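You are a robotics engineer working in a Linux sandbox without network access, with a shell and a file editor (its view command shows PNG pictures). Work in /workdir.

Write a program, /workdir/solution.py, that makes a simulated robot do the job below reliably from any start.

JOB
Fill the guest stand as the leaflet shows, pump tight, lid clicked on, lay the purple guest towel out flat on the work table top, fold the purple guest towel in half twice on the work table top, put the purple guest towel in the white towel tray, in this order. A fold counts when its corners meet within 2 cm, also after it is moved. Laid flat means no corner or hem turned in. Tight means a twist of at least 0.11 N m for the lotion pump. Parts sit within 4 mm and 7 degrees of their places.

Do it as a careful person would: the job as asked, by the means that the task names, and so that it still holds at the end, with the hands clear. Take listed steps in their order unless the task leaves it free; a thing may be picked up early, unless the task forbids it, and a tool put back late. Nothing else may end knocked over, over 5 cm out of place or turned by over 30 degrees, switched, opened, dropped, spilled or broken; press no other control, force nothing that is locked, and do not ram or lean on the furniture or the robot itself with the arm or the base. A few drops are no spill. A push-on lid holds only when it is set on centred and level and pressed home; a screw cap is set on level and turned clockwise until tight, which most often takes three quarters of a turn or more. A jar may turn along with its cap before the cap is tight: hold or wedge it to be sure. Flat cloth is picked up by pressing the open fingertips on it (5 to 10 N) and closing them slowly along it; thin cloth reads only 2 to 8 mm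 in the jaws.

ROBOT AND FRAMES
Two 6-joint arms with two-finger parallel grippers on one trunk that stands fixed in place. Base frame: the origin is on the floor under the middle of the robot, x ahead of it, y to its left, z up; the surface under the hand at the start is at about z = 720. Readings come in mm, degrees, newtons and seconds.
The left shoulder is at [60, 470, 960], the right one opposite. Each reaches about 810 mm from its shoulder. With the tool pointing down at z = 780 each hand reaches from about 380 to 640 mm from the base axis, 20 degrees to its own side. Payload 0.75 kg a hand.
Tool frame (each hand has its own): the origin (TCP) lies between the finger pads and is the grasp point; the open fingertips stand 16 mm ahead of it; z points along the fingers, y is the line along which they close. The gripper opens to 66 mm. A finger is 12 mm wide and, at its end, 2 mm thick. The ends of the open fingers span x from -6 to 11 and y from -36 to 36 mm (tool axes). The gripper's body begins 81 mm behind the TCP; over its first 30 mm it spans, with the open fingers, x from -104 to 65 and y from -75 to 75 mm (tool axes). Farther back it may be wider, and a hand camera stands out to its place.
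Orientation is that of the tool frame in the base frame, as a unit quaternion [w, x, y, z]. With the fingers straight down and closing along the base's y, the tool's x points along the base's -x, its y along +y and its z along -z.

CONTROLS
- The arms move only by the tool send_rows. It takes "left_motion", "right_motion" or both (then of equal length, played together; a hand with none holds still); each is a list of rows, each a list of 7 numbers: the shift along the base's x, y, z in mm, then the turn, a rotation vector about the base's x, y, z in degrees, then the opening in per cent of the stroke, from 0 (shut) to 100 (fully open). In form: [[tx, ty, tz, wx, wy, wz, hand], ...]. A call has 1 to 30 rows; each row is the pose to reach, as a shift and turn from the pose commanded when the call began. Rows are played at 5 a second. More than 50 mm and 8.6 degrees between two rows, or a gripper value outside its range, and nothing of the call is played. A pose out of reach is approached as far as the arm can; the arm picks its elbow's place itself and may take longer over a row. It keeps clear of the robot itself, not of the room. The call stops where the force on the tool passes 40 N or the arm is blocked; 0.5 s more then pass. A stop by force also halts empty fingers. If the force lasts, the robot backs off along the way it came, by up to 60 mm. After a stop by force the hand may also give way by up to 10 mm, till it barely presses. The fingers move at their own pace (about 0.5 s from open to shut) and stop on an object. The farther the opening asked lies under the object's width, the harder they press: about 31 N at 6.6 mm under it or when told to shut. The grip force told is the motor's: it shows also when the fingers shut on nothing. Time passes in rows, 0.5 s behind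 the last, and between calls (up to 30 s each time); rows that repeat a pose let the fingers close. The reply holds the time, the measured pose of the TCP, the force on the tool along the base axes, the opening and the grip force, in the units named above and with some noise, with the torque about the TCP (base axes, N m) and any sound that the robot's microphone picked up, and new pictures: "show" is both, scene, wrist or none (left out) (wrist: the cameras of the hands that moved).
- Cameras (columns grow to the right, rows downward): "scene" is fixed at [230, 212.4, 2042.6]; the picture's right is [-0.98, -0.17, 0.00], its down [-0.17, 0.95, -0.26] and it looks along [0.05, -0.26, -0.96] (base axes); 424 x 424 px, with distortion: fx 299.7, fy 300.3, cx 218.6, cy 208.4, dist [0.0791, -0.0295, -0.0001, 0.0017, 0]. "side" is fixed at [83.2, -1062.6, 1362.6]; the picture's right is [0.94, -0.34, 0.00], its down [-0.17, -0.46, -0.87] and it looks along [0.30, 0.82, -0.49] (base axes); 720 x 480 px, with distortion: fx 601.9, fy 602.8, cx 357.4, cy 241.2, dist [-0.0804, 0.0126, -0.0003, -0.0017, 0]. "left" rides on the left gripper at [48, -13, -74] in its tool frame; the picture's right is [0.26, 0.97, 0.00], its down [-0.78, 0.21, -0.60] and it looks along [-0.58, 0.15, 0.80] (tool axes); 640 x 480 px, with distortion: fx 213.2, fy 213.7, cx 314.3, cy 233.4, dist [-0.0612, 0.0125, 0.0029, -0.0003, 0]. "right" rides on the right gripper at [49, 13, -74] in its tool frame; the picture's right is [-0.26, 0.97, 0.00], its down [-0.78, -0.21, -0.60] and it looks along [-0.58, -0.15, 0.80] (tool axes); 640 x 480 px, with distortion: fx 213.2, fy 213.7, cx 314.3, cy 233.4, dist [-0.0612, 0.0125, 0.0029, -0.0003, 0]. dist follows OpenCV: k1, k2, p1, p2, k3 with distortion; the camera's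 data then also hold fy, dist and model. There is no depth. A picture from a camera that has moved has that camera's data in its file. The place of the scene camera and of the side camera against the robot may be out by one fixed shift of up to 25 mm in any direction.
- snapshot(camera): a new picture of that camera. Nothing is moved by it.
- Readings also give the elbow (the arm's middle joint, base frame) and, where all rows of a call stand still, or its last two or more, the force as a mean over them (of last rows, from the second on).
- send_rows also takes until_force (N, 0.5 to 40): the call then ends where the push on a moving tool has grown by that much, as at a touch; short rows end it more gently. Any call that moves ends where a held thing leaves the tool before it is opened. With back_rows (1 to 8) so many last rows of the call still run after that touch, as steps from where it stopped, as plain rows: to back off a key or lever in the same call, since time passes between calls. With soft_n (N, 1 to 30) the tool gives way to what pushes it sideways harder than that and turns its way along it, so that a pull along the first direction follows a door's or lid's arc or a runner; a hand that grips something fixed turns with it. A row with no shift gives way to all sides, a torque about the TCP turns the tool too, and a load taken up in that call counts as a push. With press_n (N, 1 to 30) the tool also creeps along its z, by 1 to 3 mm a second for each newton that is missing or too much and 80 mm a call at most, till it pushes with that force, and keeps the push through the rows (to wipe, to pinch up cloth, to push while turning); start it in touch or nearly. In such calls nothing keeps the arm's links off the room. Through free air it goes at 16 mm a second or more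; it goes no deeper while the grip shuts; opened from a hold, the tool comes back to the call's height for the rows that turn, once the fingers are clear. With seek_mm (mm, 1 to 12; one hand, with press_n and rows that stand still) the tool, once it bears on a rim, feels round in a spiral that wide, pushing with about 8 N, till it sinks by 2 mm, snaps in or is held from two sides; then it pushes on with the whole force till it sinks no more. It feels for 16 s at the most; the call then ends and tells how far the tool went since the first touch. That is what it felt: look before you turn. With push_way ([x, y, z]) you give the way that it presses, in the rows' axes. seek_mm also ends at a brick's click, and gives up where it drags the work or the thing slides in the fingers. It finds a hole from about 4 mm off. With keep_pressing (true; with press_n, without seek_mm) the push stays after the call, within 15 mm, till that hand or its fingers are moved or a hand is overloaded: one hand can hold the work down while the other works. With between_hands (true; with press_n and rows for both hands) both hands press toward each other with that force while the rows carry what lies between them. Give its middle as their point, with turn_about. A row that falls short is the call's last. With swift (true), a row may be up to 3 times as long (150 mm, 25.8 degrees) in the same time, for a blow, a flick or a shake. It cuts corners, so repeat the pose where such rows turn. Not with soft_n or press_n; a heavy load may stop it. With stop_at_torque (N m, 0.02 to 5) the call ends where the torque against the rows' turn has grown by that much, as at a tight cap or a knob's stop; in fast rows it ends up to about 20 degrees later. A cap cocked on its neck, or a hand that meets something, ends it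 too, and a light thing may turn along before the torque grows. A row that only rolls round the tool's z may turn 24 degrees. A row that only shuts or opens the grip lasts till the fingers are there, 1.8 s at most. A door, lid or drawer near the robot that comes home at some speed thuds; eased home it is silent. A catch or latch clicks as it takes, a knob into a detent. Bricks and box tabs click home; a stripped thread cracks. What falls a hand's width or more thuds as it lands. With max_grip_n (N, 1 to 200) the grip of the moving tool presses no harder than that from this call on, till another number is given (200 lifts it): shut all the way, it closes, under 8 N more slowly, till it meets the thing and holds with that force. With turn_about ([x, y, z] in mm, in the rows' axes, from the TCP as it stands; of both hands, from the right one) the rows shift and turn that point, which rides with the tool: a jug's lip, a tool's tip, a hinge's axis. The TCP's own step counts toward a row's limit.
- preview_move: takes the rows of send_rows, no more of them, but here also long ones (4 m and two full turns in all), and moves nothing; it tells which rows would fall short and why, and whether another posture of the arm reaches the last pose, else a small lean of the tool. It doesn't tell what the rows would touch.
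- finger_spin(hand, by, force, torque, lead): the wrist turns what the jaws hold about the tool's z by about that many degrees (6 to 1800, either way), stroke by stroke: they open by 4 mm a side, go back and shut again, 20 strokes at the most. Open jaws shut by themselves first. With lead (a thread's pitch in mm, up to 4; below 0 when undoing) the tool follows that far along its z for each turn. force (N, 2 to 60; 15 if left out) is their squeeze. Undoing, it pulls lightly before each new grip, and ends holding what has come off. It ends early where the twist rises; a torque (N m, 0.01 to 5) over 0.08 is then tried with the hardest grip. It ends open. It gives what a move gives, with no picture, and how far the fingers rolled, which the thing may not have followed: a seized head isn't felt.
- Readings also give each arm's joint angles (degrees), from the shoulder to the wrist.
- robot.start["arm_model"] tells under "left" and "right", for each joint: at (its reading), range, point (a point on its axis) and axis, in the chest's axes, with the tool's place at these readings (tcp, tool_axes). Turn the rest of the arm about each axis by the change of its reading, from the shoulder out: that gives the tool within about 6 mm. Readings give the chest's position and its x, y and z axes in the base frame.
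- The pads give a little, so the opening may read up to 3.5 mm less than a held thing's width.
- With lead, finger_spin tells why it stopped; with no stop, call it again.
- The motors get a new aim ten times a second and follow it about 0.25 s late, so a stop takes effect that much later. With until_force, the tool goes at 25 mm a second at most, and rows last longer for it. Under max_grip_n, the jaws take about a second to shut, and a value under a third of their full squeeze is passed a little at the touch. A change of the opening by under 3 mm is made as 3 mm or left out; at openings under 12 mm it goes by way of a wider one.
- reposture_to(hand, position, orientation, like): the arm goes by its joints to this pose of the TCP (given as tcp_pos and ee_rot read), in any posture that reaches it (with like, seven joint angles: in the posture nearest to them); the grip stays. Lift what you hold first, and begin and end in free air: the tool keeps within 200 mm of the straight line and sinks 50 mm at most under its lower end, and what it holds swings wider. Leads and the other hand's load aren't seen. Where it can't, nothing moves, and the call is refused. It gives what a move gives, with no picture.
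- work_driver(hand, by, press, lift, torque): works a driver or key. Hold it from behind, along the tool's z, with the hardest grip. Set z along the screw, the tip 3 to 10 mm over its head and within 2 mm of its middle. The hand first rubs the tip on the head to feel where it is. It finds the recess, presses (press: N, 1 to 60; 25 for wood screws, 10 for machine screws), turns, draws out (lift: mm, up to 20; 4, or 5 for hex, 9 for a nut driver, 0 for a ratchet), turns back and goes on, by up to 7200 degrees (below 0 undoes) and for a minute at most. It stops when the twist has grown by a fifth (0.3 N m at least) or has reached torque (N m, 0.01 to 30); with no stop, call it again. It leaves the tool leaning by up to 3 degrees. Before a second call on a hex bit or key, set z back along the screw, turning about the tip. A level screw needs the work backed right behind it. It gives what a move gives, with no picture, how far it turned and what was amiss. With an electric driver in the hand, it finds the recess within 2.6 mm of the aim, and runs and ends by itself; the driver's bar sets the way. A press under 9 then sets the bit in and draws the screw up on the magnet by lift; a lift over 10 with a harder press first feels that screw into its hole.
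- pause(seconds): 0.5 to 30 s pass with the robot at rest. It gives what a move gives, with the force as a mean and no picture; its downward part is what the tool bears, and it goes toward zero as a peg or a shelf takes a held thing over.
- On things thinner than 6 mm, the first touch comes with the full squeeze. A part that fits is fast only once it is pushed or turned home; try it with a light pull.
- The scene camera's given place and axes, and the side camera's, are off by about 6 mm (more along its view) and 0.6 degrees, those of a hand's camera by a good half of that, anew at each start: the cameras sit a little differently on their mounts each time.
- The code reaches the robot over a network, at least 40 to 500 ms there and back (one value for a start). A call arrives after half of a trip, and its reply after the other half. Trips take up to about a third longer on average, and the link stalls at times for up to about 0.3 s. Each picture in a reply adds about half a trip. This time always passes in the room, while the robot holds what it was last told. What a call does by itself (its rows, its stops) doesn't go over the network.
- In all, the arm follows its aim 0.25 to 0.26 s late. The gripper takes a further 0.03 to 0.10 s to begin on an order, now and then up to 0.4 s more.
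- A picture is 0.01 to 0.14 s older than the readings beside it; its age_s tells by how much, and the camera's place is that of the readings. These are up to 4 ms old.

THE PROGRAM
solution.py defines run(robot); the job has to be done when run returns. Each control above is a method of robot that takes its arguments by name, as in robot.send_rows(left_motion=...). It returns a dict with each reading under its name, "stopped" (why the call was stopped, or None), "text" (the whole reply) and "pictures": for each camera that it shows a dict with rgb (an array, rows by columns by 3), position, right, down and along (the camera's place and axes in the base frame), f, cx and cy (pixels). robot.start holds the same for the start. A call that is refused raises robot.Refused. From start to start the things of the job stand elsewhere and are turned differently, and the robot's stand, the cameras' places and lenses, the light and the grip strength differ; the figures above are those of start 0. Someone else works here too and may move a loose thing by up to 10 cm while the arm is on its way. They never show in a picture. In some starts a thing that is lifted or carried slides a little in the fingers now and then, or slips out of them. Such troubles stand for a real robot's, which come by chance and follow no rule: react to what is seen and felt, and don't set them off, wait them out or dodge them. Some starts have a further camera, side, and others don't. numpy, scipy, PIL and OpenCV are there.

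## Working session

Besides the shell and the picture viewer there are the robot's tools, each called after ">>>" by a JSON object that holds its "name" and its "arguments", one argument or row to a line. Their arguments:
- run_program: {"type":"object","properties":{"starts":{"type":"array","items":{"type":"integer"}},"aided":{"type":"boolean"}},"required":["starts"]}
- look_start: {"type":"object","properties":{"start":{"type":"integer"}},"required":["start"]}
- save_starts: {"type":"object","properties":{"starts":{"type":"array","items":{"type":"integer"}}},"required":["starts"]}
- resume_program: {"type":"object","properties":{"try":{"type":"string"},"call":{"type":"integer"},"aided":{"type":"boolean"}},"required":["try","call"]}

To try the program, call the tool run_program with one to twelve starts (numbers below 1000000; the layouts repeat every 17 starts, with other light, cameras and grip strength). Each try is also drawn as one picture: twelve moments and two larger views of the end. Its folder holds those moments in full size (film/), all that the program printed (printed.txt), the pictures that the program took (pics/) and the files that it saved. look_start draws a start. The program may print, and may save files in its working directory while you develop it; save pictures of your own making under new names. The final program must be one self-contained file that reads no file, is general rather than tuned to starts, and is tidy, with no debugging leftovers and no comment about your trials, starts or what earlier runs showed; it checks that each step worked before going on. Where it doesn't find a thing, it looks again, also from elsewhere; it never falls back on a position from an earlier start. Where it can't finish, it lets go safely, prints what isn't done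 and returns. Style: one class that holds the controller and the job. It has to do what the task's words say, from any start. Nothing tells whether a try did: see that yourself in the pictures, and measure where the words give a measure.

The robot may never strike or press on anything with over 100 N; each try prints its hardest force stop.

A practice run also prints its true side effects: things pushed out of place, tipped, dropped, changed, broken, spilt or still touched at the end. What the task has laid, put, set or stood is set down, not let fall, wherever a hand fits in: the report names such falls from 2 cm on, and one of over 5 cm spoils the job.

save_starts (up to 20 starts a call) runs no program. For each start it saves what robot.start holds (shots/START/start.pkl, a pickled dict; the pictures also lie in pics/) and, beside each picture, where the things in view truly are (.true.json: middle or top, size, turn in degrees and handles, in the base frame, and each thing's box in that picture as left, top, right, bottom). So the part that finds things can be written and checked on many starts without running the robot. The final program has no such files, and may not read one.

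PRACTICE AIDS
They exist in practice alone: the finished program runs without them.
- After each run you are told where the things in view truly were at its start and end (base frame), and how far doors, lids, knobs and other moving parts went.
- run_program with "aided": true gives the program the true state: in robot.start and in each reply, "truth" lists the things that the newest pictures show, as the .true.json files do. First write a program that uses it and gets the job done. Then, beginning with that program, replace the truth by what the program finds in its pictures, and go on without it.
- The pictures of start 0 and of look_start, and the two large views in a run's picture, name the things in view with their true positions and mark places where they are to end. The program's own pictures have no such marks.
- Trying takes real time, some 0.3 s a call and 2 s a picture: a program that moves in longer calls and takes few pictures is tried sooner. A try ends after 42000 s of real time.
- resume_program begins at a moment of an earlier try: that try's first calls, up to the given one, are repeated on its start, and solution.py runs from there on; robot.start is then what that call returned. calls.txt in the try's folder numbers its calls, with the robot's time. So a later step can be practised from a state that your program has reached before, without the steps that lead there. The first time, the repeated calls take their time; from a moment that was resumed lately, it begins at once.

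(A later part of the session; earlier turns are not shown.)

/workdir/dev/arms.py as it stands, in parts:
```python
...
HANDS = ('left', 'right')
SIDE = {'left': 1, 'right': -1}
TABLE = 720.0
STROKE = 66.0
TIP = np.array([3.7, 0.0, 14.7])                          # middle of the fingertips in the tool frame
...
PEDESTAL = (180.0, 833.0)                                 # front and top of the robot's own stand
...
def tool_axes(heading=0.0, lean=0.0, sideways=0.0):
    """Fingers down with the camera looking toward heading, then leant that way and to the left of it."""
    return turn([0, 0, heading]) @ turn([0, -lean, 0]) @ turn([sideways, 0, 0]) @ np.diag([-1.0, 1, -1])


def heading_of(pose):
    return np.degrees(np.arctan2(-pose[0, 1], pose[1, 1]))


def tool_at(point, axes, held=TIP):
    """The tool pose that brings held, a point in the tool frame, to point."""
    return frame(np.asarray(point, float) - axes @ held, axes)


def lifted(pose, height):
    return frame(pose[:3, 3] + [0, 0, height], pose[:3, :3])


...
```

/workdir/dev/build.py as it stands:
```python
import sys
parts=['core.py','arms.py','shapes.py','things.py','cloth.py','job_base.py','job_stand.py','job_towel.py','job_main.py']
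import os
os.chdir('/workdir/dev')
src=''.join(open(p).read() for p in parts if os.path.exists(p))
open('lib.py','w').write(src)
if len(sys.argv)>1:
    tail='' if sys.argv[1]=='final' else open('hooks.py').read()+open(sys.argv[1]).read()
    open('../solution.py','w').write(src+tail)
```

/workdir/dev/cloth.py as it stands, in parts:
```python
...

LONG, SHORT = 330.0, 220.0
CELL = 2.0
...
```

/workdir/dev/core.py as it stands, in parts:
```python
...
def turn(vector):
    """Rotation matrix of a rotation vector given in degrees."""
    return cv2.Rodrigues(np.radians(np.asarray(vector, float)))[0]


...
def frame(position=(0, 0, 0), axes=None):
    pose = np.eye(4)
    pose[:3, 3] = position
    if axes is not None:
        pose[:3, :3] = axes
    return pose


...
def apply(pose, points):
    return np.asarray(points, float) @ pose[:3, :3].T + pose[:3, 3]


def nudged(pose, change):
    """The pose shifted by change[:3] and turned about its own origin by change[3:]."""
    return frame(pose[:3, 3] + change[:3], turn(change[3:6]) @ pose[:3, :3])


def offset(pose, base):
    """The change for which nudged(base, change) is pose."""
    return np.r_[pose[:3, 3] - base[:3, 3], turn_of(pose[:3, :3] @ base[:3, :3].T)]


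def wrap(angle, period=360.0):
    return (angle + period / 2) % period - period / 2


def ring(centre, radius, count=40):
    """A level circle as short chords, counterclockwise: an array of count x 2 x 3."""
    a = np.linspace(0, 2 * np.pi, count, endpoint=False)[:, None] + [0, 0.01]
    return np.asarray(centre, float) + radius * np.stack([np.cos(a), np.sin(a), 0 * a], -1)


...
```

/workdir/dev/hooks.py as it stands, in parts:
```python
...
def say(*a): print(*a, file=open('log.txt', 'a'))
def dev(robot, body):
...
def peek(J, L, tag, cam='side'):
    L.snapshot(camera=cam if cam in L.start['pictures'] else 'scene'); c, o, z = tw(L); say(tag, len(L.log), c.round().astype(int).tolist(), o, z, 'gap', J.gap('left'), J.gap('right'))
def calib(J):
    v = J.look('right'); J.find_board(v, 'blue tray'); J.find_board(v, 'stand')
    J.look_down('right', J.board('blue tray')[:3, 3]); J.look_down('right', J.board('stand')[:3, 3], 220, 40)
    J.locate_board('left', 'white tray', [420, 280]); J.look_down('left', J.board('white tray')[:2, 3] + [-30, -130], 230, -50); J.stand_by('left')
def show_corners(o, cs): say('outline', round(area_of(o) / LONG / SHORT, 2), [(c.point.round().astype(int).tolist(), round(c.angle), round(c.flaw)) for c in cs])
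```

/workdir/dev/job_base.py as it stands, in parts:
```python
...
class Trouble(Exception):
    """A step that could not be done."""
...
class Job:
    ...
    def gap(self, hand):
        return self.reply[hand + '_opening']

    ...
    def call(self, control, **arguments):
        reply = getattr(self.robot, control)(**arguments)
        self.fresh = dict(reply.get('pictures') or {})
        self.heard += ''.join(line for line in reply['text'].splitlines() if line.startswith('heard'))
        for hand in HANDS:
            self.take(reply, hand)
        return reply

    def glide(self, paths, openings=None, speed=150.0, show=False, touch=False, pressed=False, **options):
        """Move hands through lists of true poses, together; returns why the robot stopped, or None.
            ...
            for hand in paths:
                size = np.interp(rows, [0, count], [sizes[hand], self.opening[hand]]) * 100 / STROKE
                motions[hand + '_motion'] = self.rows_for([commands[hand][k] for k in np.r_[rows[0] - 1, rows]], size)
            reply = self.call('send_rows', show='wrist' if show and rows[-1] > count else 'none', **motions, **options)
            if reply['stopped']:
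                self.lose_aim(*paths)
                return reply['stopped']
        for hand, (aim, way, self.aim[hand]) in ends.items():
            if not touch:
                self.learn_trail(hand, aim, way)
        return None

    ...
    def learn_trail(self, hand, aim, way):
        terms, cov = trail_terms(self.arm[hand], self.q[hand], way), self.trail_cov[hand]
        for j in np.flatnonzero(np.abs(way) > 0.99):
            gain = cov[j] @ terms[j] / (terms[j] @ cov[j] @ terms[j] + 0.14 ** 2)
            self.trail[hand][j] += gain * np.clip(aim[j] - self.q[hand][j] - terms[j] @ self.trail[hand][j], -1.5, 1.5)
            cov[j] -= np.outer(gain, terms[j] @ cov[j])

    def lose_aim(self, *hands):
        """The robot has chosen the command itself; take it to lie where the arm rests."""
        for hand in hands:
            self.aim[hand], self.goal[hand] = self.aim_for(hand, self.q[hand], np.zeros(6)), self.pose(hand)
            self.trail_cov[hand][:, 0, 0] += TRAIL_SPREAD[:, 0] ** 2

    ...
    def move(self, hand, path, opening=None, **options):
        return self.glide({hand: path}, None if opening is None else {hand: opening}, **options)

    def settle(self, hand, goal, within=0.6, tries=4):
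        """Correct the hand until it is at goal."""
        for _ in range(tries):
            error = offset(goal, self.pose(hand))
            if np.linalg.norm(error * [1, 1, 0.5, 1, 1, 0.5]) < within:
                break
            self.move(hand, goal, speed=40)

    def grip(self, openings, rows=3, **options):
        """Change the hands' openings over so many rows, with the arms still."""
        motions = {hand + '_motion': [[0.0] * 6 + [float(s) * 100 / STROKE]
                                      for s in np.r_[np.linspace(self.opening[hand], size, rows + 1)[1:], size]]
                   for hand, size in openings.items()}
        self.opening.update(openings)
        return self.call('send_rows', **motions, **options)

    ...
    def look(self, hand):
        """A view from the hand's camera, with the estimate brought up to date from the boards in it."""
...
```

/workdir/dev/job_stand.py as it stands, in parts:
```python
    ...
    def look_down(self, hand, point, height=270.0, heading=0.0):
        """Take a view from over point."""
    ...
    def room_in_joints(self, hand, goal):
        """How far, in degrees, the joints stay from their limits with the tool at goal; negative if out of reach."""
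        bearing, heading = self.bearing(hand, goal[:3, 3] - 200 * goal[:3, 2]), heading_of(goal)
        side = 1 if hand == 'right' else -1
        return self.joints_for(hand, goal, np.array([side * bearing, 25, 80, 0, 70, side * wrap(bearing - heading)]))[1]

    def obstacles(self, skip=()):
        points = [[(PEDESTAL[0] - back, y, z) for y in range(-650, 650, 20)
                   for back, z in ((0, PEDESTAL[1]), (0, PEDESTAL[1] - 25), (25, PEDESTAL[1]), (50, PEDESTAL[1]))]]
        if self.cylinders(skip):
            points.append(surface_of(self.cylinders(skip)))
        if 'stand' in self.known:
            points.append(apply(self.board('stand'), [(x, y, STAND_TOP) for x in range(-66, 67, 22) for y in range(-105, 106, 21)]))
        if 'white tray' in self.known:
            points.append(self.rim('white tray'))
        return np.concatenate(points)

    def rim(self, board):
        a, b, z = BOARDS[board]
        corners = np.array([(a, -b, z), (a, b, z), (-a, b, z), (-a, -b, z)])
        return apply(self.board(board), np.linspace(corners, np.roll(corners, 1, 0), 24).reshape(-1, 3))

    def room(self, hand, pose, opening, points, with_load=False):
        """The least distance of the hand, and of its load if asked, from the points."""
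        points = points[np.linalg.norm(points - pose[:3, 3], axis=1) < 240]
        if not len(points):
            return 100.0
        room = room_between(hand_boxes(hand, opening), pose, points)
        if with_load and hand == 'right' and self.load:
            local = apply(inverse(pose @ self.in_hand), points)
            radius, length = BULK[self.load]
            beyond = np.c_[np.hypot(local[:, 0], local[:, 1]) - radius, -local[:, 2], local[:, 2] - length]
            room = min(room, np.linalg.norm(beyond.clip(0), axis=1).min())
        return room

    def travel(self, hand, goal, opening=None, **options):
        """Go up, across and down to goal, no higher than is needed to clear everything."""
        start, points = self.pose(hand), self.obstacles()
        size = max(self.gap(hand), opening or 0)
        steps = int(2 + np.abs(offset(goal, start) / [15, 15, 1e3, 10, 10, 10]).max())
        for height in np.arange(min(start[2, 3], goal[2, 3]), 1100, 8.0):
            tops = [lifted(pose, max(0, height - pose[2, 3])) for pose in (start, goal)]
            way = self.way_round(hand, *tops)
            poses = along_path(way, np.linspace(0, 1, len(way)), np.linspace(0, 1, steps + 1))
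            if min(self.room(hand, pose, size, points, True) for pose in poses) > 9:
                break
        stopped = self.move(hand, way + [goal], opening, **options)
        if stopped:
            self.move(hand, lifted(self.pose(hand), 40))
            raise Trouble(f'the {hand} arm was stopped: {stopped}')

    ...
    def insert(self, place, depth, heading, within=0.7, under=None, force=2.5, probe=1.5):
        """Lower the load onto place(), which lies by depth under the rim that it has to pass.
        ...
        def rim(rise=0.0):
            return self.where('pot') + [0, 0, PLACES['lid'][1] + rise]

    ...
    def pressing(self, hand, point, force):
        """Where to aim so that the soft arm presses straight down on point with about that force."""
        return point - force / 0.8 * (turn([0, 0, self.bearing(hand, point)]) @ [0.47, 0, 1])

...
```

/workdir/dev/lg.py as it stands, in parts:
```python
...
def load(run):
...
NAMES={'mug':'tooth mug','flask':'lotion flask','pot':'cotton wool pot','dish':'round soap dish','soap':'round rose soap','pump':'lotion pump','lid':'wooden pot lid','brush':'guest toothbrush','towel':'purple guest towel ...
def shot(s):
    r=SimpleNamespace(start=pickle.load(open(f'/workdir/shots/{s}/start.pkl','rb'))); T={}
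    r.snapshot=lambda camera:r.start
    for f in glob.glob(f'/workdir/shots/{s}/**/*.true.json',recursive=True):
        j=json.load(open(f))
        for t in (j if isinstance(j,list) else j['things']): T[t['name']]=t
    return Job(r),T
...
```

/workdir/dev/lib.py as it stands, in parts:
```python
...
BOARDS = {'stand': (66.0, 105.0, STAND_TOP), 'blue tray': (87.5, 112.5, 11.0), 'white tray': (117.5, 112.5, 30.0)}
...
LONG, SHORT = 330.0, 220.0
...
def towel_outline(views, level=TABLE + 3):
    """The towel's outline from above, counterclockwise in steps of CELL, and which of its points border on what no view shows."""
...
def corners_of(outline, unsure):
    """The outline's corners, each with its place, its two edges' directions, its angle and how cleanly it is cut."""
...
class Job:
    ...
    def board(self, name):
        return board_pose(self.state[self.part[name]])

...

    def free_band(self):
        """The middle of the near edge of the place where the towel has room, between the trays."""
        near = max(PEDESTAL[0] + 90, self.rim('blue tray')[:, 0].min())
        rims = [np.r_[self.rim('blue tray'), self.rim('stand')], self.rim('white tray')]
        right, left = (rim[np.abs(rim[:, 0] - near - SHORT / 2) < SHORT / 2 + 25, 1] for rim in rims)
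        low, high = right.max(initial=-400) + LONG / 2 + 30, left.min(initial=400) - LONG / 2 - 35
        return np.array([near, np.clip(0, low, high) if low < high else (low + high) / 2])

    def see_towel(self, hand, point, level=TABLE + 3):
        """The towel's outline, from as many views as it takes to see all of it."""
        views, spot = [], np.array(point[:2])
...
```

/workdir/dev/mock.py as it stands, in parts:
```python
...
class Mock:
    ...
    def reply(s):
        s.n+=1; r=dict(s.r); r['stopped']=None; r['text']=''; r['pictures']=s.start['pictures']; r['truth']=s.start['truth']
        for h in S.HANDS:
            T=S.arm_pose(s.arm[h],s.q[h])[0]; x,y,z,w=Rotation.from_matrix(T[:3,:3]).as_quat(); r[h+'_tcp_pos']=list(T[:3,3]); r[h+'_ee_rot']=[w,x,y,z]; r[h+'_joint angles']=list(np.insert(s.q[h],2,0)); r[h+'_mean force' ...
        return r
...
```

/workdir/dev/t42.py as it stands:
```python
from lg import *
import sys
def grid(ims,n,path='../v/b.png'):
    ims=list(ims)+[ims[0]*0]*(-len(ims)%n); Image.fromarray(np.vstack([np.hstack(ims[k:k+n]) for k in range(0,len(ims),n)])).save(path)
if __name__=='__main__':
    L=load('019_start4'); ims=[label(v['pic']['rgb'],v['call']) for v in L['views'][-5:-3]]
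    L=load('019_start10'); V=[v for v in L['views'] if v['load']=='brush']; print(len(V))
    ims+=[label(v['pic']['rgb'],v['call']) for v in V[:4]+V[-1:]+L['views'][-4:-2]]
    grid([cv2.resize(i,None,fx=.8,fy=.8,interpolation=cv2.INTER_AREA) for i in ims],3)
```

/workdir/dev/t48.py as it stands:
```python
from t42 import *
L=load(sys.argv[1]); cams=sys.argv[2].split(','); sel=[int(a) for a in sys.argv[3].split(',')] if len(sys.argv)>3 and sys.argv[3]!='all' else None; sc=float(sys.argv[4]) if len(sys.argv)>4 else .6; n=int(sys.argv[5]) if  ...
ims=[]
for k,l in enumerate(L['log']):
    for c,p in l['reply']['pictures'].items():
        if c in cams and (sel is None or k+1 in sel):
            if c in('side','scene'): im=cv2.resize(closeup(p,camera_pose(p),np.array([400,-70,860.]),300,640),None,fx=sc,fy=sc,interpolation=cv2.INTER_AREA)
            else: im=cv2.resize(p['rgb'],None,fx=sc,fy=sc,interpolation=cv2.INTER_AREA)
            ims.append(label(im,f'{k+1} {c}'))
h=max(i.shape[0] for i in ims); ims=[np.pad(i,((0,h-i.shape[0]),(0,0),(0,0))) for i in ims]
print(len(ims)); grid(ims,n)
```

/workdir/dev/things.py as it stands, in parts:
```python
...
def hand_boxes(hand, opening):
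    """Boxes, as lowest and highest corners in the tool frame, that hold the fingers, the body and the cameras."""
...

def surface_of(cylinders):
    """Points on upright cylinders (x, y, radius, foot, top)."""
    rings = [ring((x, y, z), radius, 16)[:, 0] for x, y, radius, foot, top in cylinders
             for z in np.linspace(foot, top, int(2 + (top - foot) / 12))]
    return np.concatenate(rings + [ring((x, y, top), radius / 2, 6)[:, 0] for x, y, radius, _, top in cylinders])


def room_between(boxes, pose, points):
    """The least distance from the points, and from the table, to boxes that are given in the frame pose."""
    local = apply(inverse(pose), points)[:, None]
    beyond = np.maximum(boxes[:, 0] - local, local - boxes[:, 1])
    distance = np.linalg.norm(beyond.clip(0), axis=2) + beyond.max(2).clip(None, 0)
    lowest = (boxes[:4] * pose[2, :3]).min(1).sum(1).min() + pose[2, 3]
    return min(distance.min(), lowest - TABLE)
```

View /workdir/v/b.png

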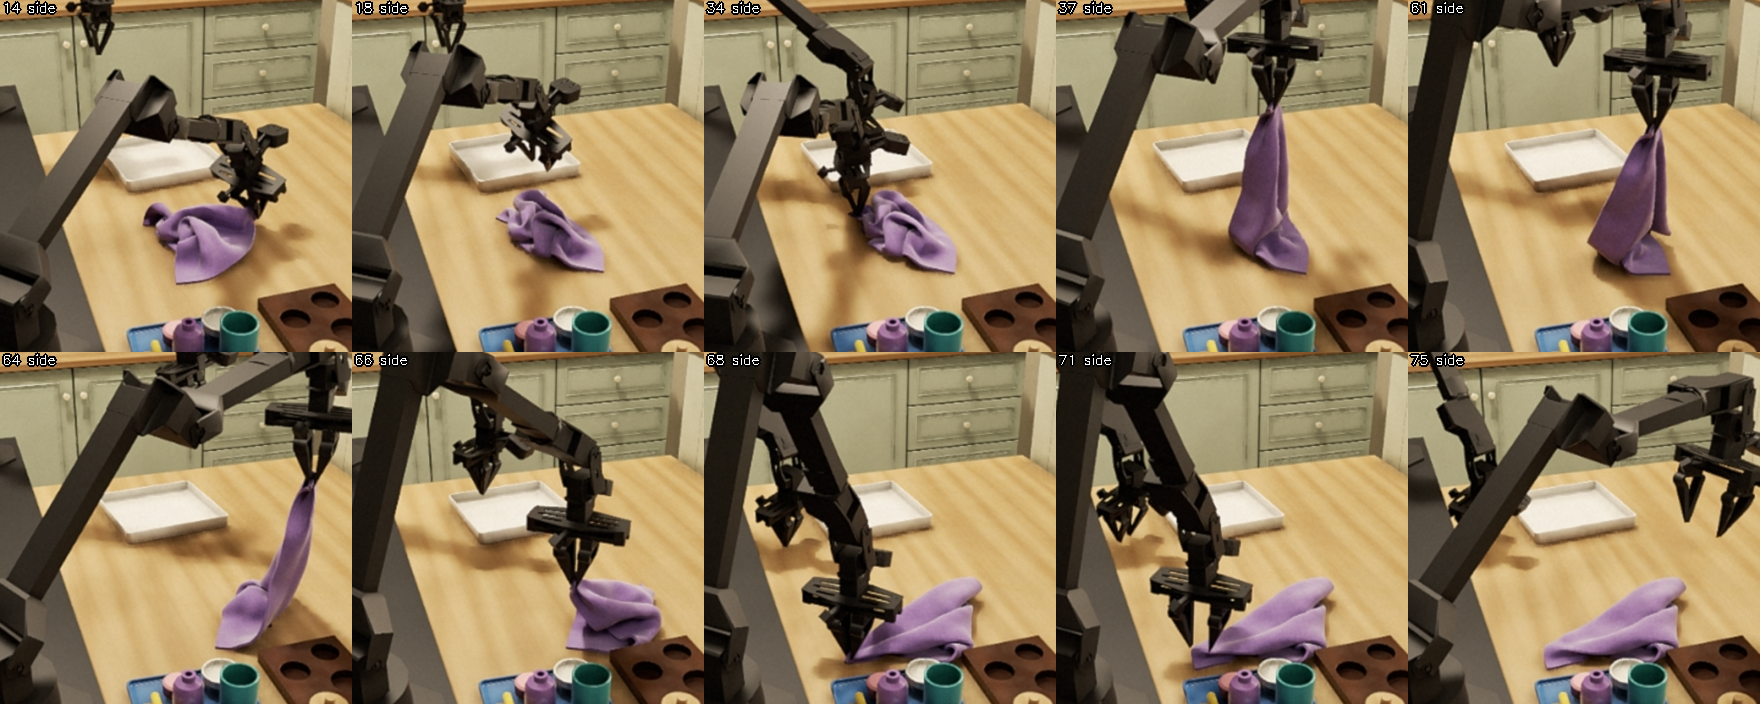

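```bash
cd /workdir/dev && python3 - <<'E'
from lg import *
L=load('023_start0')
for k in range(25,36):
    l=L['log'][k]; r=l['reply']
    if l['name']!='send_rows': continue
    print(k+1,[ (a,len(b),np.round(b[-1],0).tolist()) for a,b in l['args'].items() if 'motion' in a],r['left_tcp_pos'],r['right_tcp_pos'],r['stopped'],[x[:260] for x in r['text'].split('\n') if not x.startswith(('left', 'chest', 'right_', 'right joints', 'time', 'pictures', 'truth'))])
print(L['log'][27]['reply']['text'][:1500]); print(L['log'][27]['reply'].keys())
E
```

```text
26 [('right_motion', 5, [3.0, 3.0, 26.0, 1.0, -1.0, -0.0, 0.0])] [336.3, 340.0, 991.8] [376.0, 30.9, 752.9] None []
27 [('left_motion', 15, [124.0, -277.0, -166.0, -2.0, -1.0, 36.0, 100.0])] [436.2, 113.2, 842.8] [378.5, 29.3, 753.1] None []
28 [('left_motion', 10, [2.0, -7.0, -65.0, 1.0, 0.0, -0.0, 61.0])] [442.9, 110.4, 776.3] [388.7, 18.5, 749.8] None []
29 [('left_motion', 10, [-7.0, -5.0, -8.0, 1.0, 1.0, 0.0, 61.0])] [442.6, 112.6, 770.2] [391.4, 12.6, 745.5] None []
30 [('left_motion', 10, [-5.0, -3.0, -3.0, 0.0, 0.0, 0.0, 61.0])] [441.1, 112.2, 769.0] [391.8, 10.8, 744.6] None []
31 [('left_motion', 13, [-6.0, -1.0, -17.0, 0.0, 0.0, -0.0, 61.0])] [430.3, 119.2, 766.3] [382.8, 16.5, 744.2] None []
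32 [('left_motion', 9, [0.0, 0.0, 0.0, 0.0, 0.0, 0.0, 0.0])] [431.0, 118.4, 766.5] [383.3, 16.2, 744.2] None []
33 [('left_motion', 5, [-28.0, 49.0, 46.0, 3.0, 4.0, -10.0, 0.0])] [384.1, 155.2, 796.4] [373.7, 28.9, 749.6] None []
35 [('left_motion', 8, [-44.0, 38.0, 134.0, 4.0, 4.0, -8.0, 0.0]), ('right_motion', 8, [-5.0, -5.0, 113.0, -1.0, 1.0, 1.0, 0.0])] [339.6, 193.7, 927.8] [373.4, 29.1, 869.8] None []
36 [('left_motion', 16, [46.0, -144.0, 86.0, -16.0, -15.0, -68.0, 0.0]), ('right_motion', 16, [70.0, -131.0, 133.0, -0.0, 4.0, 58.0, 0.0])] [386.5, 51.1, 1002.1] [444.9, -98.2, 1002.3] None []
time: 76.7
left_tcp_pos: [442.9, 110.4, 776.3]
left_ee_rot: [-0.002, -0.248, 0.968, 0.026]
left_force: [2.4, 1.6, 7.4]
left_wrist_torque: [-0.78, 0.29, -0.25]
left_opening: 39.8
left_finger_force: 0.0
left_joint angles: [43.7, 49.3, 0.0, 67.4, -1.4, 65.9, 72.9]
left_elbow: [253.1, 286.0, 1110.0]
right_tcp_pos: [388.7, 18.5, 749.8]
right_ee_rot: [0.033, 0.12, 0.992, 0.001]
right_force: [0.6, -4.5, -6.7]
right_wrist_torque: [0.19, 0.49, -0.16]
right_opening: 4.1
right_finger_force: 31.1
right_joint angles: [57.2, 64.1, 0.0, 43.1, -3.4, 71.1, 72.0]
right_elbow: [219.9, -221.1, 1037.9]
left joints allow a turn about the tool's z of: [130.0, -100.0]
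chest position: [0.0, 0.1, 960.0]
chest axes: [[1.0, 0.0, 0.0], [0.0, 1.0, 0.0], [0.0, 0.0, 1.0]]
dict_keys(['stopped', 'text', 'time', 'left_tcp_pos', 'left_ee_rot', 'left_force', 'left_wrist_torque', 'left_opening', 'left_finger_force', 'left_joint angles', 'left_elbow', 'right_tcp_pos', 'right_ee_rot', 'right_force', 'right_wrist_torque', 'right_opening', 'right_finger_force', 'right_joint angles', 'right_elbow', "left joints allow a turn about the tool's z of", 'chest position', 'chest axes', 'truth', 'pictures'])
```

```bash
cd /workdir/dev
python3 - <<'E'
s=open('job_stand.py').read()
s=s.replace('''        start, points = self.pose(hand), self.obstacles()
        size =''','''        start, points = self.pose(hand), np.r_[self.obstacles(), hand_points(OTHER[hand], self.pose(OTHER[hand]))]
        size =''')
open('job_stand.py','w').write(s)
s=open('arms.py').read()
s=s.replace("SIDE = {'left': 1, 'right': -1}","SIDE, OTHER = {'left': 1, 'right': -1}, {'left': 'right', 'right': 'left'}")
open('arms.py','w').write(s)
s=open('things.py').read()
s=s.replace('''def surface_of(cylinders):''','''def hand_points(hand, pose):
    """Points all over a hand at pose."""
    shares = np.array(np.meshgrid(*[(0, 0.5, 1)] * 3)).reshape(3, -1).T
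    return apply(pose, np.concatenate([low + shares * (high - low) for low, high in hand_boxes(hand, 30)[:10]]))


def surface_of(cylinders):''')
open('things.py','w').write(s)
s=open('job_base.py').read()
s=s.replace('''            if not touch:
                self.learn_trail(hand, aim, way)
''','''            if not touch and np.linalg.norm(offset(self.goal[hand], self.pose(hand))[:3]) > 25:
                self.lose_aim(hand)
            elif not touch:
                self.learn_trail(hand, aim, way)
''')
open('job_base.py','w').write(s)
E
cat > job_towel.py <<'E'

    # ------------------------------------------------------------ handling cloth

    def stand_by(self, hand):
        self.travel(hand, tool_at([330, 360 * SIDE[hand], TABLE + 260], tool_axes()), STROKE)

    def free_band(self, span):
        """Where an edge of that length is laid down between the trays: its middle, and the length there is room for."""
        near = max(PEDESTAL[0] + 90, self.rim('blue tray')[:, 0].min())
        rims = [np.r_[self.rim('blue tray'), self.rim('stand')], self.rim('white tray')]
        right, left = (rim[np.abs(rim[:, 0] - near - SHORT / 2) < SHORT / 2 + 25, 1] for rim in rims)
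        right, left = right.max(initial=-400), left.min(initial=400)
        span = min(span, left - right - 50)
        margin = min(45, (left - right - span) / 2)
        return np.array([near, np.clip(0, right + margin + span / 2, left - margin - span / 2)]), span

    def see_towel(self, hand, point, level=TABLE + 3):
        """The towel's outline and corners, from as many views as it takes to see all of it."""
        self.stand_by(OTHER[hand])
        views, spot = [], np.array(point[:2])
        for heading in (0, 20, -20, 40, 0):
            views.append(self.look_down(hand, spot, 320, heading * -SIDE[hand]))
            outline, unsure = towel_outline(views, level)
            if len(outline) > 100 and not unsure.any():
                break
            spot = outline[unsure].mean(0) + [25, 0] if len(outline) > 100 else point[:2] + turn([0, 0, 100 * len(views)])[:2, 0] * 130
        if len(outline) < 100:
            raise Trouble('the towel was not found')
        views[-1].tag = len(views)
        show_corners(outline, corners_of(outline, unsure))
        return outline, corners_of(outline, unsure)

    def cloth_grasp(self, hand, point, heading, leeway=20.0, points=()):
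        """The pose with both fingertips down on point that closes about across heading; None if there is none."""
        bearing, options = self.bearing(hand, point), []
        points = np.concatenate([self.obstacles(), self.rim('blue tray'), np.reshape(points, (-1, 3))])
        for way in heading + np.arange(-180, 180, 15):
            off, outward = abs(wrap(way - heading, 180)), wrap(way - bearing)
            options += [(off / leeway + abs(lean) / 15 + abs(outward) / 90, way, lean) for lean in range(-24, 41, 8)
                        if off <= 3 * leeway and abs(outward) < 150]
        for _, way, lean in sorted(options):
            pose = tool_at(np.r_[point[:2], TABLE + 3], tool_axes(way, lean))
            wrist = pose[:3, 3] - 200 * pose[:3, 2] - self.arm[hand]['points'][0]
            if np.hypot(*wrist[:2]) < 610 and room_between(hand_boxes(hand, 40), lifted(pose, 8), points) > 6 and \
                    all(self.room_in_joints(hand, lifted(pose, up)) > 3 for up in (-10, 70)):
                return pose
        return None

    def corner_grasp(self, hand, corner, points=()):
        return self.cloth_grasp(hand, corner.point + 17 * corner.inward, angle_of(corner.inward), points=points)

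    def aloft(self, hand, point, heading):
        """The pose with the fingertips at point that leans away from the shoulder as little as its reach allows."""
        out = turn([0, 0, self.bearing(hand, point)])
        for lean in range(0, 90, 5):
            pose = tool_at(point, turn(-lean * out[:, 1]) @ tool_axes(heading))
            if self.room_in_joints(hand, pose) > 6:
                break
        return pose

    def tips(self, hand):
        return apply(self.pose(hand), TIP)

    def press_cloth(self, poses, force, **options):
        """Bring the fingertips down on the cloth, and press."""
        self.glide({hand: frame(self.pressing(hand, pose[:3, 3] + [0, 0, 2], force), pose[:3, :3]) for hand, pose in poses.items()},
                   speed=30, touch=True, **options)

    def pinch(self, hand, corner, grasp, opening=40):
        """Take up the cloth at a corner; tells whether it is held."""
        self.travel(hand, lifted(grasp, 75), STROKE, show=True)
        near = [c.point - corner.point for c in corners_of(*towel_outline([self.look(hand)]))]
        shift = min(near, key=np.linalg.norm, default=np.zeros(2))
        say('  pinch', hand, corner.point, shift, 'heading', round(heading_of(grasp)), 'lean', round(np.degrees(np.arccos(-grasp[2, 2]))))
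        grasp = nudged(grasp, np.r_[shift * (np.linalg.norm(shift) < 20), 0, 0, 0, 0])
        self.move(hand, lifted(grasp, 12), opening, speed=80)
        self.settle(hand, lifted(grasp, 10), 3.0, 2)
        self.press_cloth({hand: grasp}, 5, show=True)
        say('  pressed', self.tips(hand) - apply(grasp, TIP), self.reply[hand + '_force'])
        self.grip({hand: 0}, 8, show='wrist')
        self.move(hand, lifted(self.pose(hand), 15), speed=40, show=True)
        say('  closed', self.tips(hand) - apply(grasp, TIP), self.gap(hand))
        return self.gap(hand) > 1.5

    def carry_both(self, stops, headings, **options):
        """Move both hands through stops: the middle between them, their distance along y and their height."""
        return self.glide({hand: [self.aloft(hand, np.r_[middle[0], middle[1] + SIDE[hand] * span / 2, TABLE + height], headings[hand])
                                  for middle, span, height in stops] for hand in HANDS}, **options)

    def span(self):
        return np.linalg.norm(self.tips('left') - self.tips('right'))

    def best_pair(self, corners):
        """The two corners, with a grasp for each, that are most likely the ends of a long edge; None if no two can be taken."""
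        def cost(pair):
            return sum(c.flaw + max((c.angle - 100) / 3, (80 - c.angle) / 12, 0) for c in pair) + \
                abs(np.linalg.norm(pair[0].point - pair[1].point) - LONG) / 12

        for pair in sorted(((a, b) for a in corners for b in corners if a.point[1] - b.point[1] > 60), key=cost):
            left = self.corner_grasp('left', pair[0])
            if left is not None:
                right = self.corner_grasp('right', pair[1], np.concatenate([hand_points('left', lifted(left, up)) for up in (-60, 0, 40)]))
                if right is not None and room_between(hand_boxes('right', STROKE), right, hand_points('left', left)) > -10 \
                        and np.linalg.norm(right[:3, 3] - left[:3, 3]) > 160:
                    return {'left': (pair[0], left), 'right': (pair[1], right)}
        return None

    def spread(self):
        """With the towel in both hands: lift it, pull it taut and draw it down onto the table, toward the robot."""
        headings, span = {'left': -50, 'right': 50}, max(self.span() - 25, 190)
        middle = self.free_band(LONG)[0] + [150, 0]
        self.glide({hand: lifted(self.pose(hand), 100) for hand in HANDS})
        self.carry_both([(middle, span, 340)], headings, speed=100)
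        peek(self, self.robot, 'up')
        for span in np.arange(span + 12, 420, 12):
            self.carry_both([(middle, span, 340)], headings, speed=40, touch=True)
            say('  span', round(span), round(self.span() - span, 1), self.reply['left_force'], self.reply['right_force'], self.gap('left'), self.gap('right'))
            if self.span() - span < -9:
                break
        peek(self, self.robot, 'taut')
        near, span = self.free_band(self.span() - 8)
        hang = min(LONG, LONG * SHORT / span + 10)
        self.carry_both([(near + [hang + 30, 0], span, hang + 20)], headings, speed=80)
        self.call('pause', seconds=1)
        peek(self, self.robot, 'far')
        self.carry_both([(near + [50, 0], span, 35), (near + [10, 0], span, 10)], headings, speed=80, show=True)
        peek(self, self.robot, 'laid')
        self.grip({hand: 30 for hand in HANDS}, 4, show='wrist')
        self.glide({hand: lifted(self.pose(hand), 60) for hand in HANDS}, show=True)
        peek(self, self.robot, 'free')
E
python3 - <<'E'
s=open('/workdir/dev/core.py').read()
s=s.replace('''def ring(centre''','''def angle_of(way):
    return np.degrees(np.arctan2(way[1], way[0]))


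def ring(centre''',1)
open('/workdir/dev/core.py','w').write(s)
E
sed -i "s/; J.stand_by('left')$//" hooks.py
cat > e6.py <<'E'
def body(J, L):
    calib(J); at = J.free_band(LONG)[0] + [110, 0]; say('band', at)
    for k in range(2):
        o, cs = J.see_towel('right', at)
        pair = J.best_pair(cs)
        J.travel('right', lifted(pair['right'][1], 150))
        if not all([J.pinch(h, *pair[h]) for h in HANDS]): return
        J.spread()
    J.see_towel('right', at); peek(J, L, 'end')
def run(robot): dev(robot, body)
E
python3 build.py e6.py; python3 mock.py 0 | tail -5
```

```text
    J.travel('right', lifted(pair['right'][1], 150))
                             ~~~~^^^^^^^^^
TypeError: 'NoneType' object is not subscriptable
```

>>> {"name": "run_program", "arguments": {
  "starts": [0],
  "aided": true
}}

```text
start 0: the program ran to its end; ended at 193 s after 91 calls; force stops 1, the hardest at 40 N; side effects: none; picture: runs/024_start0/film.png
truly, at the start (base frame, mm): guest stand middle [510.0, -390.0, 745.0], turned -90.0 degrees; round soap dish middle [369.0, -325.0, 739.0], turned -94.0 degrees; round rose soap middle [304.0, -321.0, 736.0], turned -94.0 degrees; tooth mug middle [365.0, -398.0, 763.0], turned -94.0 degrees; guest toothbrush middle [263.0, -408.0, 736.0], turned -4.0 degrees; lotion flask middle [301.0, -378.0, 763.0], turned -94.0 degrees; cotton wool pot middle [302.0, -439.0, 745.0], turned -94.0 degrees; lotion pump middle [351.0, -479.0, 759.0], turned -94.0 degrees; wooden pot lid middle [478.0, -442.0, 756.0], turned -90.0 degrees; purple guest towel middle [426.0, -70.0, 739.0], its own corners [[344.0, 19.0, 724.0], [419.0, -93.0, 723.0], [344.0, -180.0, 723.0], [556.0, -42.0, 723.0]], 30% lying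 open; work table top top [600.0, -38.0, 720.0], turned -90.0 degrees; guest towel tray top [456.0, 278.0, 725.0], turned -85.0 degrees; toiletries tray middle [317.0, -397.0, 745.0], turned -94.0 degrees; white towel tray middle [456.0, 278.0, 735.0], turned -85.0 degrees
truly, at the end (base frame, mm): guest stand middle [510.0, -390.0, 745.0], turned -90.0 degrees; round soap dish middle [378.0, -304.0, 739.0], turned -95.0 degrees; round rose soap middle [333.0, -339.0, 736.0], turned -69.0 degrees; tooth mug middle [382.0, -390.0, 763.0], turned -99.0 degrees; guest toothbrush middle [282.0, -402.0, 730.0], turned 169.0 degrees; lotion flask middle [325.0, -402.0, 763.0], turned -74.0 degrees; cotton wool pot middle [320.0, -457.0, 745.0], turned -100.0 degrees; lotion pump middle [367.0, -455.0, 759.0], turned -74.0 degrees; wooden pot lid middle [478.0, -442.0, 756.0], turned -90.0 degrees; purple guest towel middle [372.0, 131.0, 745.0], its own corners [[497.0, 166.0, 755.0], [445.0, 54.0, 723.0], [427.0, 134.0, 737.0], [255.0, 119.0, 729.0]], 29% lying open; work table top top [600.0, -38.0, 720.0], turned -90.0 degrees; guest towel tray top [456.0, 278.0, 725.0], turned -85.0 degrees; white towel tray middle [456.0, 278.0, 735.0], turned -85.0 degrees
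```

```bash
cd /workdir/dev && cat ../runs/024_start0/log.txt | cut -c1-200; python3 t48.py 024_start0 side all .5 6
```

```text
band [380.  -53.1]
outline 0.39 [([570, -53], 60, 9), ([347, 22], 19, 3), ([344, -183], 83, 4)]
  pinch left [346.6  21.8] [-1.8  0.6] heading -18 lean 0
  pressed [ 0.2  1.3 -2. ] [-1.2, 3.9, 3.5]
  closed [ 1.3 -0.1 14.3] 3.0
  pinch right [ 344.4 -182.7] [-1.  -1.3] heading 29 lean 0
  pressed [0.3 0.7 1.3] [-1.6, 0.2, 10.4]
  closed [ 0.6 -1.1 13.4] 4.1
up 21 [[409, 60, 1065], [427, -71, 828], [413, -147, 1069], [488, 48, 885]] 0.18 1099.0 gap 3.0 3.9
  span 202 2.0 [4.8, -5.9, 2.5] [9.2, 8.1, 6.0] 3.0 3.9
  span 214 2.5 [-8.5, 9.7, -6.8] [8.2, 7.0, 5.1] 3.0 3.9
  span 226 1.3 [2.2, -1.9, -4.6] [7.6, 6.9, 4.9] 3.0 3.9
  span 238 0.3 [5.5, -6.6, 3.1] [7.6, 7.1, 4.1] 3.0 3.9
  span 250 2.2 [6.4, -6.8, 4.6] [-1.4, -0.3, -0.9] 3.0 3.9
  span 262 0.4 [2.8, -2.7, 0.4] [3.0, 1.8, 1.0] 3.0 3.9
  span 274 3.8 [-8.6, 8.6, -5.4] [-0.4, -1.1, -2.2] 3.0 3.9
  span 286 2.1 [3.1, -3.6, -0.1] [-5.1, -3.9, -3.4] 3.0 3.9
  span 298 1.1 [6.7, -6.7, 4.9] [-1.7, -1.2, -3.1] 3.0 3.9
  span 310 0.9 [3.1, -3.6, 3.6] [9.0, 5.8, 4.1] 3.0 3.9
  span 322 2.5 [-5.5, 6.1, -6.2] [0.8, 0.5, -1.1] 3.0 3.9
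  span 334 1.4 [-0.1, -1.1, -4.0] [-0.8, -0.9, -1.7] 3.0 3.9
  span 346 0.4 [-2.0, 1.1, -3.1] [5.4, 2.9, 3.6] 3.0 3.9
  span 358 0.2 [7.2, -6.5, 6.0] [-1.8, -0.3, -1.5] 3.0 3.9
  span 370 1.0 [4.2, -5.0, 2.7] [-4.3, -1.9, -3.7] 3.0 3.9
  span 382 0.7 [2.9, -3.2, 2.3] [-0.6, 0.0, -0.6] 3.0 3.9
  span 394 -0.7 [4.7, -3.9, 4.1] [4.0, 2.3, 1.2] 3.0 3.9
  span 406 -0.7 [-2.0, 3.3, -3.3] [-1.2, 0.0, -1.2] 3.0 3.9
  span 418 -1.2 [6.3, -6.7, 3.7] [4.5, 3.6, 3.2] 3.0 3.9
taut 41 [[409, 170, 1065], [421, -99, 856], [415, -258, 1067], [442, 33, 892]] 0.2 1091.0 gap 3.0 3.9
far 44 [[486, 147, 941], [501, -110, 723], [492, -255, 942], [514, 28, 757]] 0.22 966.0 gap 3.0 3.9
laid 46 [[274, 140, 736], [499, -124, 723], [274, -264, 736], [474, 13, 731]] 0.48 765.0 gap 3.0 3.9
free 49 [[274, 144, 723], [499, -124, 723], [271, -268, 735], [474, 13, 731]] 0.52 760.0 gap 29.4 29.7
outline 0.61 [([273, -285], 26, 1), ([486, -127], 97, 4), ([470, 5], 88, 4), ([277, 140], 72, 8)]
  pinch left [469.8   4.7] [ 5.6 11. ] heading -1 lean 24
  pressed [ 1.2 -2.4  3.3] [1.4, -2.1, 5.4]
  closed [ 1.6 -2.8 20. ] 4.1
  pinch right [ 272.8 -285.3] [ 21.3 -20. ] heading 2 lean 0
  pressed [-2.5 -1.7  2.3] [-5.2, -4.6, 27.7]
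  closed [-1.2 -7.9 20.4] 3.9
up 69 [[435, 72, 834], [470, 28, 723], [459, 78, 730], [433, 99, 1042]] 0.18 1059.0 gap 4.1 0.0
  span 326 0.9 [-4.4, 4.5, -5.0] [-0.5, 0.5, -0.6] 4.1 0.0
  span 338 1.9 [-4.8, 5.4, -4.0] [-4.6, -3.3, -3.7] 4.1 0.0
  span 350 0.9 [8.2, -7.8, 5.8] [5.4, 3.6, 3.0] 4.1 0.0
  span 362 1.5 [0.6, -0.3, 1.0] [-0.5, 0.0, -1.3] 4.1 0.0
  span 374 -0.5 [10.4, -9.8, 3.3] [-0.6, -0.2, -0.9] 4.1 0.0
  span 386 0.7 [5.3, -5.7, 4.1] [-3.4, -1.5, -2.5] 4.1 0.0
  span 398 1.4 [4.7, -4.4, 2.5] [-4.1, -2.0, -3.6] 4.1 0.0
  span 410 2.1 [7.1, -5.7, 4.5] [-2.4, -0.9, -1.7] 4.1 0.0
taut 78 [[449, 129, 832], [457, 48, 723], [443, 135, 729], [430, 146, 1039]] 0.19 1059.0 gap 4.1 0.0
far 81 [[497, 149, 765], [456, 47, 723], [449, 129, 730], [507, 127, 913]] 0.29 935.0 gap 4.1 0.0
laid 83 [[485, 156, 757], [445, 54, 723], [426, 134, 739], [307, 124, 724]] 0.27 797.0 gap 4.6 0.0
free 86 [[497, 166, 755], [445, 54, 723], [427, 134, 737], [255, 119, 729]] 0.29 794.0 gap 29.7 30.1
outline 0.34 [([263, 121], 46, 4), ([339, 18], 96, 3), ([444, 52], 94, 3), ([484, 192], 26, 5), ([471, 188], 122, 9), ([420, 235], 113, 4)]
end 91 [[497, 166, 755], [445, 54, 723], [427, 134, 737], [255, 119, 729]] 0.29 794.0 gap 66.0 66.0
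11
```

View /workdir/v/b.png

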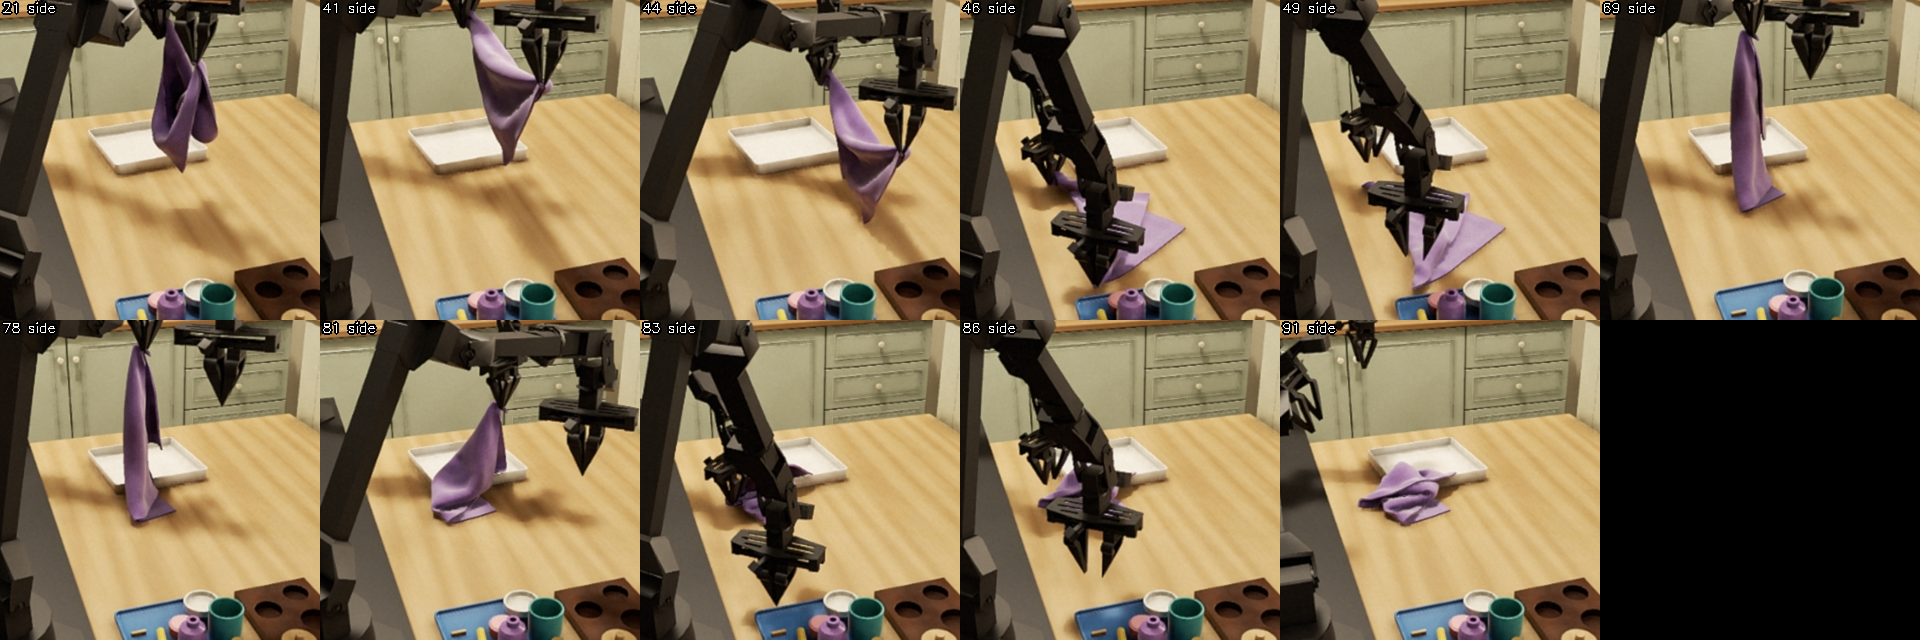

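```bash
cd /workdir/dev
python3 - <<'E'
s=open('job_stand.py').read()
a=s.index("        if 'stand' in self.known:\n"); b=s.index("    def room(self")
s=s[:a]+'''        return np.concatenate(points + [self.top_of(board) for board in ('stand', 'white tray') if board in self.known])

    def top_of(self, board, step=20.0):
        """Points all over a board, at the height of its top or rim."""
        a, b, z = BOARDS[board]
        x, y = np.meshgrid(*[np.linspace(-half, half, int(2 + 2 * half / step)) for half in (a, b)])
        return apply(self.board(board), np.c_[x.ravel(), y.ravel(), np.full(x.size, z)])

'''+s[b:]
open('job_stand.py','w').write(s)
s=open('cloth.py').read().replace("LONG, SHORT = 330.0, 220.0","LONG, SHORT = 350.0, 270.0"); open('cloth.py','w').write(s)
s=open('job_towel.py').read()
a=s.index("    def free_band"); b=s.index("    def see_towel")
s=s[:a]+'''    def free_band(self):
        """The middle of the towel's near edge when it lies flat between the trays, and how wide the gap is there."""
        near = max(PEDESTAL[0] + 90, self.top_of('blue tray')[:, 0].min())
        tops = [np.r_[self.top_of('blue tray'), self.top_of('stand')], self.top_of('white tray')]
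        right, left = (top[np.abs(top[:, 0] - near - SHORT / 2) < SHORT / 2 + 25, 1] for top in tops)
        right, left = right.max(initial=-400), left.min(initial=400)
        half = min(LONG / 2 + 45, (left - right) / 2)
        return np.array([near, np.clip(-60, right + half, left - half)]), left - right

'''+s[b:]
s=s.replace("self.rim('blue tray'), np.reshape","self.top_of('blue tray', 8.0), np.reshape").replace("lifted(pose, 8), points) > 6","lifted(pose, 5), points) > 6")
a=s.index("    def spread(self):")
s=s[:a]+'''    def spread(self):
        """With the towel in both hands: lift it, pull it taut and draw it down onto the table, toward the robot."""
        headings, span, (near, gap) = {'left': -50, 'right': 50}, max(self.span() - 30, 190), self.free_band()
        middle = near + [150, 0]
        self.glide({hand: lifted(self.pose(hand), 100) for hand in HANDS})
        self.carry_both([(middle, span, 340)], headings, speed=100)
        peek(self, self.robot, 'up')
        for span in np.arange(span + 15, 420, 15):
            self.carry_both([(middle, span, 340)], headings, speed=40, touch=True)
            say('  span', round(span), round(self.span() - span, 1), self.reply['left_force'], self.reply['right_force'], self.gap('left'), self.gap('right'))
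            if self.span() - span < -6 or min(map(self.gap, HANDS)) < 1.5:
                break
        peek(self, self.robot, 'taut')
        span = self.span() - 10
        hang, last = min(LONG, LONG * SHORT / (span + 20)), min(span, gap - 100)
        self.carry_both([(near + [hang + 30, 0], span, hang + 20)], headings, speed=80)
        self.call('pause', seconds=1)
        peek(self, self.robot, 'far')
        self.carry_both([(near + [70, 0], span, 55), (near + [12, 0], last, 10)], headings, speed=80, show=True)
        peek(self, self.robot, 'laid')
        self.grip({hand: 30 for hand in HANDS}, 4, show='wrist')
        self.glide({hand: lifted(self.pose(hand), 60) for hand in HANDS}, show=True)
        peek(self, self.robot, 'free')
'''
open('job_towel.py','w').write(s)
E
sed -i 's/free_band(LONG)\[0\] + \[110, 0\]; say(.band., at)/free_band()[0] + [130, 0]; say("band", J.free_band())/' e6.py; python3 build.py e6.py; python3 mock.py 0 | tail -5
python3 - <<'E'
import sys; sys.path.insert(0,'/workdir/dev')
from lg import *
for s in range(17):
    J,T=shot(s)
    for b in BOARDS:
        t=T.get(NAMES[b])
        if t is None: print('missing',s,b); continue
        J.state[J.part[b]]=[*t['centre'][:2],t['yaw']+90]
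    print(s,*J.free_band(),end=' | ')
E
```

```text
    J.travel('right', lifted(pair['right'][1], 150))
                             ~~~~^^^^^^^^^
TypeError: 'NoneType' object is not subscriptable


0 [270.   -62.17] 435.7140254633456 | 1 [270.  -57.5] 442.96647653852517 | 2 [ 270.   -123.84] 422.3290756350005 | 3 [270.   -15.25] 439.5040120408199 | 4 [270.  -72.8] 424.39409665397045 | 5 [270.   -75.42] 404.1544744918741 | 6 [281.55 -57.99] 440.5188199780038 | 7 [277.55 -66.28] 437.4345804538009 | 8 [270.   -68.22] 418.5620396492369 | missing 9 white tray
9 [270. -60.] 685.0 | 10 [290.5  -83.72] 387.5620396492369 | 11 [270.  -57.5] 454.00470248156455 | 12 [270.   -60.18] 434.6468849053938 | 13 [ 270.   -167.52] 419.9678410978079 | 14 [270.   -63.05] 441.9516188262569 | 15 [270.   -76.97] 414.07014542305546 | 16 [290.5  -7.5] 446.07765868083504 | 
```

>>> {"name": "run_program", "arguments": {
  "starts": [0],
  "aided": true
}}

```text
start 0: the program ran to its end; ended at 193 s after 82 calls; force stops 0; side effects: none; picture: runs/025_start0/film.png
truly, at the start (base frame, mm): guest stand middle [510.0, -390.0, 745.0], turned -90.0 degrees; round soap dish middle [369.0, -325.0, 739.0], turned -94.0 degrees; round rose soap middle [304.0, -321.0, 736.0], turned -94.0 degrees; tooth mug middle [365.0, -398.0, 763.0], turned -94.0 degrees; guest toothbrush middle [263.0, -408.0, 736.0], turned -4.0 degrees; lotion flask middle [301.0, -378.0, 763.0], turned -94.0 degrees; cotton wool pot middle [302.0, -439.0, 745.0], turned -94.0 degrees; lotion pump middle [351.0, -479.0, 759.0], turned -94.0 degrees; wooden pot lid middle [478.0, -442.0, 756.0], turned -90.0 degrees; purple guest towel middle [426.0, -70.0, 739.0], its own corners [[344.0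, 19.0, 724.0], [419.0, -93.0, 723.0], [344.0, -180.0, 723.0], [556.0, -42.0, 723.0]], 30% lying open; work table top top [600.0, -38.0, 720.0], turned -90.0 degrees; guest towel tray top [456.0, 278.0, 725.0], turned -85.0 degrees; toiletries tray middle [317.0, -397.0, 745.0], turned -94.0 degrees; white towel tray middle [456.0, 278.0, 735.0], turned -85.0 degrees
truly, at the end (base frame, mm): guest stand middle [510.0, -390.0, 745.0], turned -90.0 degrees; round soap dish middle [369.0, -325.0, 739.0], turned -94.0 degrees; round rose soap middle [304.0, -321.0, 736.0], turned -94.0 degrees; tooth mug middle [365.0, -398.0, 763.0], turned -94.0 degrees; guest toothbrush middle [263.0, -408.0, 736.0], turned -4.0 degrees; lotion flask middle [301.0, -378.0, 763.0], turned -94.0 degrees; cotton wool pot middle [302.0, -439.0, 745.0], turned -94.0 degrees; lotion pump middle [351.0, -479.0, 759.0], turned -94.0 degrees; wooden pot lid middle [478.0, -442.0, 756.0], turned -90.0 degrees; purple guest towel middle [385.0, -48.0, 724.0], its own corners [[488.0, 143.0, 723.0], [533.0, -212.0, 723.0], [280.0, -228.0, 742.0], [262.0, 94.0, 758.0]], 87% lying open; work table top top [600.0, -38.0, 720.0], turned -90.0 degrees; guest towel tray top [456.0, 278.0, 725.0], turned -85.0 degrees; white towel tray middle [456.0, 278.0, 735.0], turned -85.0 degrees
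```

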